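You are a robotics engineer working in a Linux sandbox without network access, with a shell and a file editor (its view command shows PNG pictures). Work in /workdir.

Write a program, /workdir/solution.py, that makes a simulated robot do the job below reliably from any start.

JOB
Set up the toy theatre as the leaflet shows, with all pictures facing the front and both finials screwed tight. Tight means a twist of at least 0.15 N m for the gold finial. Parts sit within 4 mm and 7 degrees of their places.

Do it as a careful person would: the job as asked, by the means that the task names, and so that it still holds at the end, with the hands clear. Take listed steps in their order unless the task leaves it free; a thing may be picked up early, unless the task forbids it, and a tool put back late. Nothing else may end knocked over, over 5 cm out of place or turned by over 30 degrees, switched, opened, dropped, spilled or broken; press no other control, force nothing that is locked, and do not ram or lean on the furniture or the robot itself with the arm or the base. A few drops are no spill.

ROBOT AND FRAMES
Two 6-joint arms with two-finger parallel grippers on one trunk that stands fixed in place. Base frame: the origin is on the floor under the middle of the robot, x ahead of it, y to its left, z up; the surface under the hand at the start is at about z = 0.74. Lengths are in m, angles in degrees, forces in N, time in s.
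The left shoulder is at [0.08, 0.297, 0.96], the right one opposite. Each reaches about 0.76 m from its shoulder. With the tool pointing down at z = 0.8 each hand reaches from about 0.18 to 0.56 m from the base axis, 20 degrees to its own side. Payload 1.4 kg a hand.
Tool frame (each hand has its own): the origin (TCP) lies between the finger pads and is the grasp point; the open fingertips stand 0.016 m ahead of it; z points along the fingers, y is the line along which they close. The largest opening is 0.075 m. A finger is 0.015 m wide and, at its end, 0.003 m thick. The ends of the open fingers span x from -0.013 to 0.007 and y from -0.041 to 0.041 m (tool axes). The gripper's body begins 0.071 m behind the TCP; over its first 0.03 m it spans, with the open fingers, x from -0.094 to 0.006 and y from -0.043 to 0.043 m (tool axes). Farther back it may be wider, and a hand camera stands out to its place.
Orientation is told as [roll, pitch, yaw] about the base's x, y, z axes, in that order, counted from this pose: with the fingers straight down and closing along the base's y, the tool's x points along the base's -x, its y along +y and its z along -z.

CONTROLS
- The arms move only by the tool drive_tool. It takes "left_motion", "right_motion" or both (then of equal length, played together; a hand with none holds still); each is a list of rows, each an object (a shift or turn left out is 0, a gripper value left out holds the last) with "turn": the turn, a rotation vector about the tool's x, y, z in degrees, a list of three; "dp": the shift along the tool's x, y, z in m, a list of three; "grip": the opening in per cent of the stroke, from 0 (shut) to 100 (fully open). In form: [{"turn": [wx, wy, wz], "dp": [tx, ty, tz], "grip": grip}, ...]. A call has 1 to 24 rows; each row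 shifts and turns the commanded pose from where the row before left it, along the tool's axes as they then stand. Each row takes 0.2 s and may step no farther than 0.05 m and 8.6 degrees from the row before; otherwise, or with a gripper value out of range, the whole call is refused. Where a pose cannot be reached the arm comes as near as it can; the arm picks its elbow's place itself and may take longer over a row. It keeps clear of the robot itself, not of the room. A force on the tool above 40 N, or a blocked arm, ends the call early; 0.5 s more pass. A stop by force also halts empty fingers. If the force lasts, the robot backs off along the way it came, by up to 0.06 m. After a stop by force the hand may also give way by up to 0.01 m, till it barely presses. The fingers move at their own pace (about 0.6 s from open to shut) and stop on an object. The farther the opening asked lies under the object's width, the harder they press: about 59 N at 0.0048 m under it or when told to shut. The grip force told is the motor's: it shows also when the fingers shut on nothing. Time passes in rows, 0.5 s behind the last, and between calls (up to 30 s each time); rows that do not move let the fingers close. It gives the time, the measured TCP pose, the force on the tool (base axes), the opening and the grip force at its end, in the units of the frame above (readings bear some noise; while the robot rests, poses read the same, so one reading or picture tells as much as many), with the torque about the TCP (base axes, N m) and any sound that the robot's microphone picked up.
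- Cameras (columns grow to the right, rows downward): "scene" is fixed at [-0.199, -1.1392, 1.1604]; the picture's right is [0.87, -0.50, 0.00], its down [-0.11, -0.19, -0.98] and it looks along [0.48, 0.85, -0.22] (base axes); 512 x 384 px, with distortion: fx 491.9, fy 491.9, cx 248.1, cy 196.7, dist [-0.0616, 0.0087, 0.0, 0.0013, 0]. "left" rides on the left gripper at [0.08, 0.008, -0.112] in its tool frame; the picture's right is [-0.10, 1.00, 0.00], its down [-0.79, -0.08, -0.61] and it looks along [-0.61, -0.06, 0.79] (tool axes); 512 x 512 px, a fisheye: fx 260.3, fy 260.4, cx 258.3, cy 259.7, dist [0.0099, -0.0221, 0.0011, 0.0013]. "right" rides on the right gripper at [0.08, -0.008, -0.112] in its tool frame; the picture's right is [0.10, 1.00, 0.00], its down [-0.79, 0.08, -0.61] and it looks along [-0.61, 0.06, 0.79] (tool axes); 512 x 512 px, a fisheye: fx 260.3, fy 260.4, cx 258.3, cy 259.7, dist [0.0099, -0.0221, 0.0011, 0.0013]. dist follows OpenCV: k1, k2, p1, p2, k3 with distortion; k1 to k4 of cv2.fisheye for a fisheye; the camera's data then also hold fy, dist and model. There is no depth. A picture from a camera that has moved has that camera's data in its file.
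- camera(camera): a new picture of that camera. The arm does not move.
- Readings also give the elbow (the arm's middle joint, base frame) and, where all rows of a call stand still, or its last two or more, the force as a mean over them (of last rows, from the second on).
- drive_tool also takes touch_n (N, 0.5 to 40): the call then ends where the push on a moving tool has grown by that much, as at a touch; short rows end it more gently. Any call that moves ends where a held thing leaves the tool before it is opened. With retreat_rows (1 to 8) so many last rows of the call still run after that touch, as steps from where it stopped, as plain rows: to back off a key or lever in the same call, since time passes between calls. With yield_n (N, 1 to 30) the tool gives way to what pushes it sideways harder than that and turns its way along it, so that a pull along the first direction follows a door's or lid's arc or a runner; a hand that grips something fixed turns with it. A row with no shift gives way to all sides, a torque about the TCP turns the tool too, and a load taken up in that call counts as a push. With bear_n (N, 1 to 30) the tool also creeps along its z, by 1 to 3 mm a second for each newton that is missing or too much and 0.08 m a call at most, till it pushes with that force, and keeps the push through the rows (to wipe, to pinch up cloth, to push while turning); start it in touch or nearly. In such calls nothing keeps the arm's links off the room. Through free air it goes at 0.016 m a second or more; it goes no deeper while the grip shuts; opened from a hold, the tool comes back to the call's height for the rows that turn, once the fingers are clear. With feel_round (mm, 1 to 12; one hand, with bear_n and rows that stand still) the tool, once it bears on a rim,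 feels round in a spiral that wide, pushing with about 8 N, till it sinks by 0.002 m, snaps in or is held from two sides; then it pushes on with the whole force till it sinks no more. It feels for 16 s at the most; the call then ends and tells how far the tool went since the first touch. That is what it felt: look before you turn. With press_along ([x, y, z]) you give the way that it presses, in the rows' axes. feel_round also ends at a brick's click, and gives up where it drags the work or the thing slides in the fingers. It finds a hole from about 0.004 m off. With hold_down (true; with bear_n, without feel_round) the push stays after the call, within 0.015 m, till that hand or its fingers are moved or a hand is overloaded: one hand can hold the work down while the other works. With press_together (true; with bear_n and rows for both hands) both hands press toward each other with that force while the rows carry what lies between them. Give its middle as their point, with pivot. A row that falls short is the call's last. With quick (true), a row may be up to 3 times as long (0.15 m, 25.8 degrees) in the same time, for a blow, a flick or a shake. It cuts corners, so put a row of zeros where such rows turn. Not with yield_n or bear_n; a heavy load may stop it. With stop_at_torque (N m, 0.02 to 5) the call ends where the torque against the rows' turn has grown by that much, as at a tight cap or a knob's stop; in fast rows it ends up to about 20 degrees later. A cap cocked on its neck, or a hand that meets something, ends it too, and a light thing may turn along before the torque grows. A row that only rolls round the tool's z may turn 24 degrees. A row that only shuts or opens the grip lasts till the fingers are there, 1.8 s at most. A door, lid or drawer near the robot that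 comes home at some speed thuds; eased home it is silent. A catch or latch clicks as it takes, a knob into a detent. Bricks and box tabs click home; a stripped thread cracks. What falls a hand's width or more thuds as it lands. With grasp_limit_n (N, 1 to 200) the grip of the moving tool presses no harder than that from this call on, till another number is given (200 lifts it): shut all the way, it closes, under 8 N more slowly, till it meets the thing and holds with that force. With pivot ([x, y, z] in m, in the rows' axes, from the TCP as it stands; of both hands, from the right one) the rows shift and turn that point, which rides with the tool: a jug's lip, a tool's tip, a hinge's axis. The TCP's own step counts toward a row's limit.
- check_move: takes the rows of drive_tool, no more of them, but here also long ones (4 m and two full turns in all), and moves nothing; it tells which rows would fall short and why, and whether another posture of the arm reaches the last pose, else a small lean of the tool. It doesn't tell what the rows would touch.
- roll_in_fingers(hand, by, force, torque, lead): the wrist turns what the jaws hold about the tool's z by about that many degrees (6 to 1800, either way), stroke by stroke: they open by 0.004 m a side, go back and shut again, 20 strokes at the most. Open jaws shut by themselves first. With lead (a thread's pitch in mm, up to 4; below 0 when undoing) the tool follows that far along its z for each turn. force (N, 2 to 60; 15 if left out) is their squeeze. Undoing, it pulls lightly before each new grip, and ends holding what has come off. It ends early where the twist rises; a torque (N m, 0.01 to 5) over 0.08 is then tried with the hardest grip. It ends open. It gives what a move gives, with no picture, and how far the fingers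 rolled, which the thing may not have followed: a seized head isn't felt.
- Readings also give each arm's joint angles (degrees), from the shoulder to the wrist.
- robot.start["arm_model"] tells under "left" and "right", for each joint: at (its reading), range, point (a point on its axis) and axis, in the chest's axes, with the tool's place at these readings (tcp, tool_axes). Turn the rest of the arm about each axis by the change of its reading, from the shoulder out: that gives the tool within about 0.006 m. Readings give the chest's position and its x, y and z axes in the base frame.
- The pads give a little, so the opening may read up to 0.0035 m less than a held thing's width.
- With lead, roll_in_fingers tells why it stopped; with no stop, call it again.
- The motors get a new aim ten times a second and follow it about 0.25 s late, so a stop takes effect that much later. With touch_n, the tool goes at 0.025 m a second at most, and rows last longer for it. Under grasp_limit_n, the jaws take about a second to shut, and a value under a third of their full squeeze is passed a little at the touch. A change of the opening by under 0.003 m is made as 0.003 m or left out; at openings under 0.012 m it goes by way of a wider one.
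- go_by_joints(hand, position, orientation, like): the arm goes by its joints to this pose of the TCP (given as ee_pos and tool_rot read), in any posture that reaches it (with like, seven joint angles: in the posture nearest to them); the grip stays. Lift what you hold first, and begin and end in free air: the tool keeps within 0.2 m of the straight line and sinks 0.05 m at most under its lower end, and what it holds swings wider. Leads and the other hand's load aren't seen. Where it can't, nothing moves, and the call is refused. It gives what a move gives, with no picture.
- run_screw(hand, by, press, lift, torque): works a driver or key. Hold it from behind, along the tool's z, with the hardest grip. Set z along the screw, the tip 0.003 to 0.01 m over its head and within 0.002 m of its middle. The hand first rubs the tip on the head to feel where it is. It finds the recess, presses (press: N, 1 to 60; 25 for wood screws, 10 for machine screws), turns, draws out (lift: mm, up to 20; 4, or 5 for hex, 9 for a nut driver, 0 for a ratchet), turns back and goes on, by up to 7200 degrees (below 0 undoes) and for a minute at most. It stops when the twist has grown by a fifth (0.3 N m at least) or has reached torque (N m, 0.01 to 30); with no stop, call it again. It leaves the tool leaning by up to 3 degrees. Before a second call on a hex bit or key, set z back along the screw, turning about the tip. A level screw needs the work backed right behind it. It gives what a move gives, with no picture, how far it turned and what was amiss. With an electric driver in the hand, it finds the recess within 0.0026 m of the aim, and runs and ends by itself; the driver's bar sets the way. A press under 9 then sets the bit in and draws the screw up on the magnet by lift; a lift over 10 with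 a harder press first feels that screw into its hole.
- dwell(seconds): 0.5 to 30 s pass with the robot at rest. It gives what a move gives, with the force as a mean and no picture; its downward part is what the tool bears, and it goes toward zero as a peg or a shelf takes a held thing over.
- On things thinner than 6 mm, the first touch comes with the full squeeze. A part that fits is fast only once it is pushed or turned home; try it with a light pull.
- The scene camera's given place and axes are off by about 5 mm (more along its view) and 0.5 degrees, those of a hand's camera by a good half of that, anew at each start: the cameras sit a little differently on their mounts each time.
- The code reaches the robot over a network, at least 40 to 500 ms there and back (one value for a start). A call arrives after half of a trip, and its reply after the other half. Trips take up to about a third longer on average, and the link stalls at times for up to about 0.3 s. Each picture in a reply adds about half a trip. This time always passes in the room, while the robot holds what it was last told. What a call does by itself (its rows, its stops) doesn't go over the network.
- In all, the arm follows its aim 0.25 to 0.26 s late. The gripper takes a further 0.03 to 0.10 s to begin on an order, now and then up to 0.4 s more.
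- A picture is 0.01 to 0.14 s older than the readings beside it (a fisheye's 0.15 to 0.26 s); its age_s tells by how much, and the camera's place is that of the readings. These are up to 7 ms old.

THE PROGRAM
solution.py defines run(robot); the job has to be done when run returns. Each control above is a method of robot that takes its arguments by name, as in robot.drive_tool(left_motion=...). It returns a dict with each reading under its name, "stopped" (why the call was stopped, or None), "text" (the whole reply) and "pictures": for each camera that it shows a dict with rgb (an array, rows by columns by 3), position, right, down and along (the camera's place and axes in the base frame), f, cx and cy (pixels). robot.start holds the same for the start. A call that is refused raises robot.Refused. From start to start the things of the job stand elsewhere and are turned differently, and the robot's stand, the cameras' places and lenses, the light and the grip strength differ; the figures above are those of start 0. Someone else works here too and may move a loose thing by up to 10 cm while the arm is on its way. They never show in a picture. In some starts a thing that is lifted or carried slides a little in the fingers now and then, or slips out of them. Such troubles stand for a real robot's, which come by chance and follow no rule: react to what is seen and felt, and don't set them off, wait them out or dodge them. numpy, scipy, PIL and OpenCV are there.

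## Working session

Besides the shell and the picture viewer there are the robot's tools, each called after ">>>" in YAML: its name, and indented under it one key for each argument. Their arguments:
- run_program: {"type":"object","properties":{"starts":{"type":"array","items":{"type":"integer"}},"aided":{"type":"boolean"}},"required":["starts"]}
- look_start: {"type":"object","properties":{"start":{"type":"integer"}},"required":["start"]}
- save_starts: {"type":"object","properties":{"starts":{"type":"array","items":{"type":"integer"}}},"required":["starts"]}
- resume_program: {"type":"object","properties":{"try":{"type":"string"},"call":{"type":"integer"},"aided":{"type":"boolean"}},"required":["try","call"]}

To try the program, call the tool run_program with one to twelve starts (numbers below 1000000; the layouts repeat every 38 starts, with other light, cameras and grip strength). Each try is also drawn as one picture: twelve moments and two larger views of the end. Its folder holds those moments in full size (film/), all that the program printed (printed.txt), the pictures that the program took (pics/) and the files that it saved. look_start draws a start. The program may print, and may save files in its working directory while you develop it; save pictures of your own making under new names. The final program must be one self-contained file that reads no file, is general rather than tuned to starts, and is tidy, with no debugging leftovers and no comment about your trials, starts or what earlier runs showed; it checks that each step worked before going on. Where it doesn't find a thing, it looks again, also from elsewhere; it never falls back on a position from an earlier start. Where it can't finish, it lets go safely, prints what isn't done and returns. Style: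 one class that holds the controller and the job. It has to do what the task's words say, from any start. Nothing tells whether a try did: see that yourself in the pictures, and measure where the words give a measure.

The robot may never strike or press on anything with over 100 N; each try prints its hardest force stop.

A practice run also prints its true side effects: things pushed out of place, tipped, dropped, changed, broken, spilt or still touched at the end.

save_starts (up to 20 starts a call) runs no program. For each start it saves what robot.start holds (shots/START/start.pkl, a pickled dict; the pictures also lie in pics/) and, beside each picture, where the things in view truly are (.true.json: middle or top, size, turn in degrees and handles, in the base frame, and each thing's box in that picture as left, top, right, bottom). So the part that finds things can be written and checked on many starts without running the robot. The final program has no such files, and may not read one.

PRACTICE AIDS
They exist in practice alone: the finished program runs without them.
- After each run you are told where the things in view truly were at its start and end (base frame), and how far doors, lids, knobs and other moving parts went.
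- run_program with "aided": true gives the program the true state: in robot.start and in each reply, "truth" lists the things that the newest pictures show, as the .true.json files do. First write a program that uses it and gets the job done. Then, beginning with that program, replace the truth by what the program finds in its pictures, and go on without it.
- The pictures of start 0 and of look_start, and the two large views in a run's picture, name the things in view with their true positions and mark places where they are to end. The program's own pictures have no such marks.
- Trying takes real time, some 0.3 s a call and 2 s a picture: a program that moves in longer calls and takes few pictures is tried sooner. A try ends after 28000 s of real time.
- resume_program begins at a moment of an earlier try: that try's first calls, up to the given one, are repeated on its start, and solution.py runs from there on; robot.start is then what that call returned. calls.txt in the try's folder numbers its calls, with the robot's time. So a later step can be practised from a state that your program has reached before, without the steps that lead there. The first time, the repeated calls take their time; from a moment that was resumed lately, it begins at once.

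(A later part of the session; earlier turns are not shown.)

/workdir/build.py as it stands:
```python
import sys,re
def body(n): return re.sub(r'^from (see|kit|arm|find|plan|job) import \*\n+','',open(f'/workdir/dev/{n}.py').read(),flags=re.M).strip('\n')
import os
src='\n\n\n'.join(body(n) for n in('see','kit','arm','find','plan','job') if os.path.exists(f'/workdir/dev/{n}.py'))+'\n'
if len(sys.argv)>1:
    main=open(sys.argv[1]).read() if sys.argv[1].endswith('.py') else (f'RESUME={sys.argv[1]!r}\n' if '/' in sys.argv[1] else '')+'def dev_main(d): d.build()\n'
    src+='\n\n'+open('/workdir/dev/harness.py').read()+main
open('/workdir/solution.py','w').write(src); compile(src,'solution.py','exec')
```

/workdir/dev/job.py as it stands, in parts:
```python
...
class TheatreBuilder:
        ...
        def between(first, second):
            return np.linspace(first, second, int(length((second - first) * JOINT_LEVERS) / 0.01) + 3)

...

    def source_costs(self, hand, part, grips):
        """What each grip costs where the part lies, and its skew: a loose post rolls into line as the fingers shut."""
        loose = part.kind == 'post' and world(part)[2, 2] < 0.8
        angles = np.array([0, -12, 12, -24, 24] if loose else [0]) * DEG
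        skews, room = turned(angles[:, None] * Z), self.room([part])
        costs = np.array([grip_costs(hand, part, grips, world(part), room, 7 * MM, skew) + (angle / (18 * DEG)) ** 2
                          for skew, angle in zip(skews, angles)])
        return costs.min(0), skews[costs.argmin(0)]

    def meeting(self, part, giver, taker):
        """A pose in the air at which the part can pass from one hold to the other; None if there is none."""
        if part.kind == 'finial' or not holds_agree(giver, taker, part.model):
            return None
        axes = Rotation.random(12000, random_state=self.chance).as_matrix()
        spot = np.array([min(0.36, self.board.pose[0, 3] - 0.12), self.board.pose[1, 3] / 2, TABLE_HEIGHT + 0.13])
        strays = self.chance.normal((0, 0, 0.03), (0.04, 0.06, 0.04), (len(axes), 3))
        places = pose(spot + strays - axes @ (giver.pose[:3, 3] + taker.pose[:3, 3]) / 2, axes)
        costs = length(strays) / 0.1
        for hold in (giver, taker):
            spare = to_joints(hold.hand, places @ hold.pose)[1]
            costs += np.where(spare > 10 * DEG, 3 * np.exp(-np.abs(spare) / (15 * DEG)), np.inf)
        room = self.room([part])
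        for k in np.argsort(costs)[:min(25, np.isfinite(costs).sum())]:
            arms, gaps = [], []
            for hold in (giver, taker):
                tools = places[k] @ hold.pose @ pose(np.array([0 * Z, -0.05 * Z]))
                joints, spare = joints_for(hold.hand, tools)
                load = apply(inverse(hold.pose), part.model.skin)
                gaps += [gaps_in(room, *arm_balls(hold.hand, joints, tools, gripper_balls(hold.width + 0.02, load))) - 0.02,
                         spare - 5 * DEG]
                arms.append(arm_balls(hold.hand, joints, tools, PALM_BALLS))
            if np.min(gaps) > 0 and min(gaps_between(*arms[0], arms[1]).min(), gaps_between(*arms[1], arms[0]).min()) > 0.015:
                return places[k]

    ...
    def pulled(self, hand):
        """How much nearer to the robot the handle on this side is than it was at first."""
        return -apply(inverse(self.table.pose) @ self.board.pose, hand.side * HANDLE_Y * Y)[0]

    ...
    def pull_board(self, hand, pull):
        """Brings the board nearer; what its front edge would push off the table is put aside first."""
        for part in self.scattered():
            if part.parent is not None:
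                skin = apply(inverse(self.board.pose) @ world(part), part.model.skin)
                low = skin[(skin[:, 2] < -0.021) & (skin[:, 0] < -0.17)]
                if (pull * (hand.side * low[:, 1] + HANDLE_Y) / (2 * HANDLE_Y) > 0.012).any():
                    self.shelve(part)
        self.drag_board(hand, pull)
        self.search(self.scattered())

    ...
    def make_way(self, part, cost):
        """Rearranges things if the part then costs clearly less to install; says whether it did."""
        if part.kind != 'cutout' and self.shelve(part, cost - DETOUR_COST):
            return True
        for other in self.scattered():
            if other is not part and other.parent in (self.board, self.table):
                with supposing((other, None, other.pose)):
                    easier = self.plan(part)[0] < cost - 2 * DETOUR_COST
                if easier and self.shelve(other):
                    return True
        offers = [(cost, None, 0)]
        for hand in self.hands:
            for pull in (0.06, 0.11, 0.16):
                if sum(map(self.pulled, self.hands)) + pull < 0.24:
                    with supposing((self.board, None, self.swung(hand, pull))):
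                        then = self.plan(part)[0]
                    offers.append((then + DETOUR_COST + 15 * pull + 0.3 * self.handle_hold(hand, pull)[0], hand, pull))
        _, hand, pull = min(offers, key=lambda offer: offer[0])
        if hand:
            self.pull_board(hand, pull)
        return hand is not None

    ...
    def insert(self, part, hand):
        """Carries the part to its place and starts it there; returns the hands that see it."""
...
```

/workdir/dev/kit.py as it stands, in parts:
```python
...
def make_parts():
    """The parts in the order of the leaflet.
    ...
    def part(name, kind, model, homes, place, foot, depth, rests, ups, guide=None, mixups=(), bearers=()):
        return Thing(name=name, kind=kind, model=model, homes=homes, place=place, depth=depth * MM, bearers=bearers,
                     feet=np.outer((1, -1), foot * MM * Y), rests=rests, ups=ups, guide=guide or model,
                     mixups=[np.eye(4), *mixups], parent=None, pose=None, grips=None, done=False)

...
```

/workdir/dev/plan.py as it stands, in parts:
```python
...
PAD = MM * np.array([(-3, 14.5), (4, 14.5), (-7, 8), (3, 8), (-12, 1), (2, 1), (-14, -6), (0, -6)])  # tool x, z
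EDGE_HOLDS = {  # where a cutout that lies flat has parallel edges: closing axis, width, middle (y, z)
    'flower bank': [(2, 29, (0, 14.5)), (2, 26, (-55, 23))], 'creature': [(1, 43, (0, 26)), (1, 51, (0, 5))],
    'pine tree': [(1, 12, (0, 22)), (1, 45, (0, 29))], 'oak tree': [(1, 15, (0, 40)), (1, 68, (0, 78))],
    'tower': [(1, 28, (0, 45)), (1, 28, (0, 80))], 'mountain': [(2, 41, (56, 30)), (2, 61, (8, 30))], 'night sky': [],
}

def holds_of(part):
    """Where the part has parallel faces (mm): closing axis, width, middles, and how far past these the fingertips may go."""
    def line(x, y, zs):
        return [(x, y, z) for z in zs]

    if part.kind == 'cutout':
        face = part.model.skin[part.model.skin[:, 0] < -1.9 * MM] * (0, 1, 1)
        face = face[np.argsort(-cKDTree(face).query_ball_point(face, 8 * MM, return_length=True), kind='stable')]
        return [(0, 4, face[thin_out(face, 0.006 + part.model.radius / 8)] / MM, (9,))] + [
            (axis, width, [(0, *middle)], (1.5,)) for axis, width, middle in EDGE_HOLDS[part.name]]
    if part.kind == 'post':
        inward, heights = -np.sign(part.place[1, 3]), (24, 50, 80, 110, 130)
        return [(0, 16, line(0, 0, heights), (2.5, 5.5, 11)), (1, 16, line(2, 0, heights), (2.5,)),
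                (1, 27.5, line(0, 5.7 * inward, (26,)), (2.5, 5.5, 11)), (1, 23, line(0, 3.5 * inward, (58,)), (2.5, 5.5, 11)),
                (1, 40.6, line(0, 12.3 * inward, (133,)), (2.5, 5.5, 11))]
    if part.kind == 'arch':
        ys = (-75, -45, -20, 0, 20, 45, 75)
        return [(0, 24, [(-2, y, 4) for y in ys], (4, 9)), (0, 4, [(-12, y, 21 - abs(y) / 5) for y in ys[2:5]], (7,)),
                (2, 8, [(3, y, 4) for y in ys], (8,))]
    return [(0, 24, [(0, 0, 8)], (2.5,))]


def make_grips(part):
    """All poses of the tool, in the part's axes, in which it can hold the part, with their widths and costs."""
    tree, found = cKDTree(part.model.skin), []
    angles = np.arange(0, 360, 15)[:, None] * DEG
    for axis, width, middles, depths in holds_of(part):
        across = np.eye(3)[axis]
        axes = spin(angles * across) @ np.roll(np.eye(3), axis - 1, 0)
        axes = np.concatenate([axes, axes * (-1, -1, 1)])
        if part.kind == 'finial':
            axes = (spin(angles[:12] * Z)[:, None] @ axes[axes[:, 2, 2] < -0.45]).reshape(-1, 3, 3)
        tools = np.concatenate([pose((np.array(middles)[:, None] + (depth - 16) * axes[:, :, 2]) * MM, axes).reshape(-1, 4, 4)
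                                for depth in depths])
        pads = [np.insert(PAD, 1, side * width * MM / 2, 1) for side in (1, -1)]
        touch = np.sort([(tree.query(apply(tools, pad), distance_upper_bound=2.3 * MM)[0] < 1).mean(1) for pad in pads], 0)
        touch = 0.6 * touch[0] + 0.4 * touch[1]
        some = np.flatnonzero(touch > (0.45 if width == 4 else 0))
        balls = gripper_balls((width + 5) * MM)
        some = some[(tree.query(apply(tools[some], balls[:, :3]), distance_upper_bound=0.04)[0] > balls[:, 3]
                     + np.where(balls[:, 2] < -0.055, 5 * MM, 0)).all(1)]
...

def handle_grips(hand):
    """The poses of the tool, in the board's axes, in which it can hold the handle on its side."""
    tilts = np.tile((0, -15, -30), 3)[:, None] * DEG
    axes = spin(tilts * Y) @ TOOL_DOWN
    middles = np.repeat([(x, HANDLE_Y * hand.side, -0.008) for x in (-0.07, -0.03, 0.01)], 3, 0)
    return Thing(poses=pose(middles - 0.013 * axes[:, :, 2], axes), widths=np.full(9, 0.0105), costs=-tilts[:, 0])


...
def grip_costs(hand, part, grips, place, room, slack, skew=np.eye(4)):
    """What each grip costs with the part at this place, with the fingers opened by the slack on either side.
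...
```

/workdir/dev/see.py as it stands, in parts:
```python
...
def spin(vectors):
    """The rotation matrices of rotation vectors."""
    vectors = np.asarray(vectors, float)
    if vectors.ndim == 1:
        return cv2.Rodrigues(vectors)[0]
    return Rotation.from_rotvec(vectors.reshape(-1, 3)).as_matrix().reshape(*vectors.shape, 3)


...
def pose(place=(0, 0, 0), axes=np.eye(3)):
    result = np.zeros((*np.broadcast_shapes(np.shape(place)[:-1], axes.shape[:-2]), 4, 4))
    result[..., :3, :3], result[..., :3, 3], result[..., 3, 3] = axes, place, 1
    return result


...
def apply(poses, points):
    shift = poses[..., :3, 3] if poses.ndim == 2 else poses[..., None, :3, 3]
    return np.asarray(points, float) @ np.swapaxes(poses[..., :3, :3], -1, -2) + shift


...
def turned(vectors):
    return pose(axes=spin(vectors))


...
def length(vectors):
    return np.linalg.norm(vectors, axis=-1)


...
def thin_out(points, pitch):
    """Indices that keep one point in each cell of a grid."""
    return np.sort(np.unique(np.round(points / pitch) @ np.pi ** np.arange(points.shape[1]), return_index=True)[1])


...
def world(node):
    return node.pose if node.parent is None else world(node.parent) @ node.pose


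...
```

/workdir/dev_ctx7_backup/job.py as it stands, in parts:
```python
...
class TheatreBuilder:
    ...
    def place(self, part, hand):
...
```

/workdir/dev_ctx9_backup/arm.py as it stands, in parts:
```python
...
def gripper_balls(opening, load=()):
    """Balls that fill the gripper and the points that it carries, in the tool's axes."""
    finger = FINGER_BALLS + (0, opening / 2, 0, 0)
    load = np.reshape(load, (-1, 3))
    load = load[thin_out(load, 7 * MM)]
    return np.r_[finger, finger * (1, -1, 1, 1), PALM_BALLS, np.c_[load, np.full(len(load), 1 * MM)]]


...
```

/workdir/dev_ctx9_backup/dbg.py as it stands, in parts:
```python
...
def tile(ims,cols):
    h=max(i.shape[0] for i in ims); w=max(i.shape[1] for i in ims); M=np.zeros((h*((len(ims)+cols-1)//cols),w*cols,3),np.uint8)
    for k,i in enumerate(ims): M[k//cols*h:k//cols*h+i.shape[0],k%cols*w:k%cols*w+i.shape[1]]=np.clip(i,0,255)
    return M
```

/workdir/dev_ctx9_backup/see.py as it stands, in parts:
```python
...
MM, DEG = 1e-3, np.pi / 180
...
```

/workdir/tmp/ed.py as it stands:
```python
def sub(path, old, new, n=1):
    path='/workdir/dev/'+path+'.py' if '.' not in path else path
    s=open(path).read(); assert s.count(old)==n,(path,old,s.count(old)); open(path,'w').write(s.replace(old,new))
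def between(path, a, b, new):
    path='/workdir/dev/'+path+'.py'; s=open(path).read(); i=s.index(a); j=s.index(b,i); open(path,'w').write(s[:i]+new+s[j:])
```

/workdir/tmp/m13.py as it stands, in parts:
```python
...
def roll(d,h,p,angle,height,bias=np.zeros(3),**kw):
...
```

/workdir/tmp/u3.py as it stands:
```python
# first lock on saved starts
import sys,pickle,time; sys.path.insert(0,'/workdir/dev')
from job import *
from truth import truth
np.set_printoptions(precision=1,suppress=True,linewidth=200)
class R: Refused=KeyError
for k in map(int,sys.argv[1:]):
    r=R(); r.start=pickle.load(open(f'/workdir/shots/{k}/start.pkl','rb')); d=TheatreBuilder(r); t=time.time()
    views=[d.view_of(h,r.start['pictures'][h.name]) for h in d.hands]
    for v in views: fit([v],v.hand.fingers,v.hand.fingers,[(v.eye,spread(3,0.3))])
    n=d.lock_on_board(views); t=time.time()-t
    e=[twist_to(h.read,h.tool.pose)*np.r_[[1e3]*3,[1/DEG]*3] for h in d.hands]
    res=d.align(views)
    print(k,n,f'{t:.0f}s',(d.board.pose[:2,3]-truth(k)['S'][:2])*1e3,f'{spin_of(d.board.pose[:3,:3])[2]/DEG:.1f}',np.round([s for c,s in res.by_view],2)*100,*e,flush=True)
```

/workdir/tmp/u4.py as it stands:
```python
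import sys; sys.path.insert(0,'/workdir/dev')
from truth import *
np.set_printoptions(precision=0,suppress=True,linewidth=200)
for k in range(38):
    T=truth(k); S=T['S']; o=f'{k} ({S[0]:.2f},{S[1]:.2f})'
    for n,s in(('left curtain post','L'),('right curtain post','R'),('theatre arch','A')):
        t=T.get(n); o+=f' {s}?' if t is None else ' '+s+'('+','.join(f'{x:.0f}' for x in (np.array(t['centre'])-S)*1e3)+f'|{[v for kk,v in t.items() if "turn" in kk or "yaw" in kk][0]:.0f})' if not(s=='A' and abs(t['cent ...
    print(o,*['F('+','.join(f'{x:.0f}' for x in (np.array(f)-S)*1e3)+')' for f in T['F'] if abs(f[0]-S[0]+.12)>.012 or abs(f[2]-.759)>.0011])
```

```bash
cd /workdir
cat > tmp/e3.py <<'EOF'
from ed import *
between('plan', "def holds_of(part):", "def handle_grips(", '''def holds_of(part):
    """Where the part can be held (mm): closing axis, width, middles, how far past these the fingertips may go,
    an extra cost for a less sure hold, and whether the part is round there, about its z."""
    def hold(axis, width, middles, depths, cost=0, round_=False):
        return axis, width, np.array(middles), depths, cost, round_

    def line(x, y, *zs):
        return [(x, y, z) for z in zs]

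    if part.kind == 'cutout':
        face = part.model.skin[part.model.skin[:, 0] < -1.9 * MM] * (0, 1, 1)
        face = face[np.argsort(-cKDTree(face).query_ball_point(face, 8 * MM, return_length=True), kind='stable')]
        return [hold(0, 4, face[thin_out(face, 0.006 + part.model.radius / 8)] / MM, [9])] + [
            hold(axis, width, [(0, *middle)], [1.5]) for axis, width, middle in EDGE_HOLDS[part.name]]
    if part.kind == 'post':
        inward, heights, depths = -np.sign(part.place[1, 3]), (24, 50, 80, 110, 130), (2.5, 5.5, 11)
        column = [hold(0, 16, line(0, 0, *heights), depths), hold(1, 16, line(2, 0, *heights), [2.5])]
        ends = [hold(axis, 9.6, line(0, 0, 3.5), [3], 1) for axis in (0, 1)] + [hold(0, 6, line(0, 0, 156.5), [4], 1, True)]
        return column + ends + [hold(1, width, line(0, (width - 16) / 2 * inward, z), depths, 3.5)
                                for width, z in ((27.5, 26), (23, 58), (40.6, 133))]
    if part.kind == 'arch':
        ys = (-75, -45, -20, 0, 20, 45, 75)
        return [hold(0, 24, [(-2, y, 4) for y in ys], [4, 9]), hold(0, 4, [(-12, y, 21 - abs(y) / 5) for y in ys[2:5]], [7]),
                hold(2, 8, [(3, y, 4) for y in ys], [8])]
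    return [hold(0, 24, line(0, 0, 8), [2.5], 0, True)]


def make_grips(part):
    """All poses of the tool, in the part's axes, in which it can hold the part, with their widths, costs and middles,
    and whether the part would roll into line between the fingers there."""
    tree, found = cKDTree(part.model.skin), []
    angles = np.arange(0, 360, 15)[:, None] * DEG
    for axis, width, middles, depths, cost, round_ in holds_of(part):
        axes = spin(angles * np.eye(3)[axis]) @ np.roll(np.eye(3), axis - 1, 0)
        axes = np.concatenate([axes, axes * (-1, -1, 1)])
        if round_:
            axes = axes[axes[:, 2, 2] < (-0.45 if part.kind == 'finial' else 0.3)]
            axes = (spin(angles[:12 if part.kind == 'finial' else 24] * Z)[:, None] @ axes).reshape(-1, 3, 3)
        middles = np.repeat(middles, len(axes), 0).reshape(-1, len(axes), 3) * MM
        tools = np.concatenate([pose(middles + (depth - 16) * MM * axes[:, :, 2], axes).reshape(-1, 4, 4) for depth in depths])
        middles = np.tile(middles.reshape(-1, 3), (len(depths), 1))
        pads = [np.insert(PAD, 1, side * width * MM / 2, 1) for side in (1, -1)]
        touch = np.sort([(tree.query(apply(tools, pad), distance_upper_bound=2.3 * MM)[0] < 1).mean(1) for pad in pads], 0)
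        touch = 0.6 * touch[0] + 0.4 * touch[1]
        some = np.flatnonzero(touch > (0.45 if width == 4 else 0))
        balls = gripper_balls((width + 5) * MM)
        some = some[(tree.query(apply(tools[some], balls[:, :3]), distance_upper_bound=0.04)[0] > balls[:, 3]
                     + np.where(balls[:, 2] < -0.055, 5 * MM, 0)).all(1)]
        lever = length((tools[some, :3, 3] - part.model.middle) * (1, 1, 0.3))
        found.append((tools[some], np.full(len(some), width * MM), cost + 1.5 * (1 - touch[some]) ** 2 + (lever / 0.075) ** 2,
                      middles[some], np.full(len(some), not round_ and cost < 2)))
    return Thing(**dict(zip(('poses', 'widths', 'costs', 'middles', 'rolls'), map(np.concatenate, zip(*found)))))


''')
between('job', "    def source_costs(self, hand, part, grips):", "    def meeting(", '''    def source_costs(self, hand, part, grips):
        """What each grip costs where the part lies, and its skew: a long part that lies loose rolls into line as the fingers shut."""
        loose = part.kind in ('post', 'arch') and world(part)[2, 2] < 0.93
        angles = np.array([0, -12, 12, -24, 24] if loose else [0]) * DEG
        rolls = turned(np.outer(angles, Z if part.kind == 'post' else Y))
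        skews, room = pose(grips.middles) @ rolls[:, None] @ pose(-grips.middles), self.room([part])
        costs = np.array([grip_costs(hand, part, grips, world(part), room, 7 * MM, skew)
                          + np.where(grips.rolls | (angle == 0), (angle / (18 * DEG)) ** 2, np.inf) for skew, angle in zip(skews, angles)])
        return costs.min(0), skews[costs.argmin(0), np.arange(len(grips.costs))]

''')
sub('job', '''            for pull in (0.06, 0.11, 0.16):
                if sum(map(self.pulled, self.hands)) + pull < 0.24:''', '''            for pull in (0.06, 0.11, 0.16, -self.pulled(hand)):
                if abs(pull) > 0.04 and sum(map(self.pulled, self.hands)) + pull < 0.24:''')
sub('job', "DETOUR_COST + 15 * pull + 0.3", "DETOUR_COST + 15 * max(pull, 0) + 0.3")
sub('job', '''"""Brings the board nearer; what its front edge''', '''"""Brings the board nearer, or takes it back; what its front edge''')
EOF
PYTHONPATH=tmp python tmp/e3.py && python - <<'EOF'
import sys,time; sys.path.insert(0,'/workdir/dev')
from job import *
for p in make_parts()[6:11]:
    t=time.time(); g=make_grips(p); print(p.name,len(g.poses),{round(w*1e3,1):(int((g.widths==w).sum()),round(float(g.costs[g.widths==w].min()),2)) for w in np.unique(g.widths)},round(time.time()-t,1))
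EOF
(timeout 500 python tmp/p2.py 4 5 19 12 15 17 > tmp/a.txt 2>&1 & timeout 500 python tmp/p2.py 36 29 37 25 33 > tmp/b.txt 2>&1; wait); cat tmp/a.txt tmp/b.txt | grep -v "^The theatre\|^Not done" | sed 's/| fl [0-9.]* | cr [0-9.]* | pi [0-9.]* | oa [0-9.]*//; s/  */ /g' | cut -c1-330
```

```text
night sky 1287 {np.float64(4.0): (1287, 0.01)} 0.3
left post 1475 {np.float64(6.0): (572, 1.46), np.float64(9.6): (46, 1.69), np.float64(16.0): (584, 0.01), np.float64(23.0): (65, 3.78), np.float64(27.5): (104, 3.75), np.float64(40.6): (104, 3.73)} 0.2
right post 1473 {np.float64(6.0): (572, 1.46), np.float64(9.6): (46, 1.69), np.float64(16.0): (582, 0.01), np.float64(23.0): (65, 3.78), np.float64(27.5): (104, 3.75), np.float64(40.6): (104, 3.73)} 0.2
arch 534 {np.float64(4.0): (44, 0.05), np.float64(8.0): (94, 0.05), np.float64(24.0): (396, 0.08)} 0.1
right finial 216 {np.float64(24.0): (216, 0.59)} 0.0
4 [52. -8.] | to 1.1 | mo 4.3 [shelve arch r [-136. -28.]] [drag l 110 c0.4] | ni 1.4 | lpo 4.7r6 | rpo 5.7r10>l16 | aar 0.4r4 | rfi 2.0r24 | lfi 2.8r24 [drag l -110 c0.4] 48s
5 [52. -8.] | to 1.1 | mo 4.3 [shelve arch r [-136. -28.]] [drag l 110 c0.4] | ni 1.4 | rpo 4.9r16>l16>r16 [drag r 110 c0.4] | lpo 3.4r6 | aar 1.7r4 | rfi 2.0r24 | lfi 2.6r24 [drag l -110 c0.4] [drag r -110 c0.4] 58s
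19 [52. -8.] | to 1.1 | mo 4.3 [drag l 110 c0.4] | ni 1.4 | lpo 2.9r16>l16 | rpo 6.1r6>l16>r16 | aar 0.6r4 | rfi 2.0r24 | lfi 2.8r24 [drag l -110 c0.4] 49s
12 [52. 2.] | to 1.8 | mo 4.3 [drag l 110 c0.4] | ni 1.4 | lpo 2.3r6 | rpo 3.3r16>l16 | aar 0.7r24 | rfi 2.6r24 | lfi 4.7r24 [drag l -110 c0.4] 24s
15 [47. -3.] | to 0.6 | mo 1.9 | ni 4.3 | rpo 4.7r10>l16 | lpo 3.3l16>r16 | aar 0.5r24 | rfi 2.0r24 | lfi 4.4r24 19s
17 [47. -8.] | to 0.6 | mo 2.2 | ni 3.0 | lpo 3.1r16>l16 | rpo 5.6r10>l16 | aar 0.5r24 | rfi 2.0r24 | lfi 3.2r24 18s
36 [57. 2.] | fl 2.1 | cr 1.1 [drag l 60 c1.7] | pi 2.1 | oa 0.7 [shelve right post r [ -70. -231.]] [drag r 110 c0.4] | to 0.6 | mo 1.8 [drag l 60 c0.4] | ni 2.6 | lpo 2.1r6 | rpo 3.1r16>l16 | aar 1.1l4 | rfi 2.0r24 | lfi 5.0r24 [drag l -120 c0.8] [drag r -110 c0.6] 63s
29 [42. -8.] | to 0.3 | mo 1.4 | ni 1.3 | rpo 3.8r16>l16 | lpo 5.9r16>l16>r16 | aar 0.4r24 | rfi 2.0r24 | lfi 2.7r24 23s
37 [47. -3.] [shelve left post l [-128. 5.]] | to 0.6 | mo 1.9 | ni 4.3 | lpo 2.8r16>l16 | rpo 3.5r16>l16 | aar 0.6r24 | rfi 2.0r24 | lfi 4.5r24 33s
25 [47. -3.] | to 0.6 | mo 1.9 | ni 4.3 | lpo 2.9r16>l16 | rpo 3.5r16>l16 | aar 0.5r24 | rfi 2.0r24 | lfi 4.4r24 20s
33 [42. 2.] | to 0.4 | mo 1.3 | ni 1.6 | rpo 4.2r10>l16 | lpo 3.4r6 | aar 0.5r24 | rfi 2.0r24 | lfi 4.7r24 22s
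```

```bash
cd /workdir && wc -l dev/*.py && python build.py dev && wc -l solution.py
```

```text
   202 dev/arm.py
    98 dev/base.py
    23 dev/dbg.py
   147 dev/find.py
   111 dev/harness.py
  1054 dev/job.py
   144 dev/kit.py
    50 dev/mfit.py
    32 dev/off.py
   125 dev/plan.py
    34 dev/quick.py
    21 dev/replay.py
   410 dev/see.py
     9 dev/truth.py
    50 dev/vis.py
  2510 total
2191 solution.py
```

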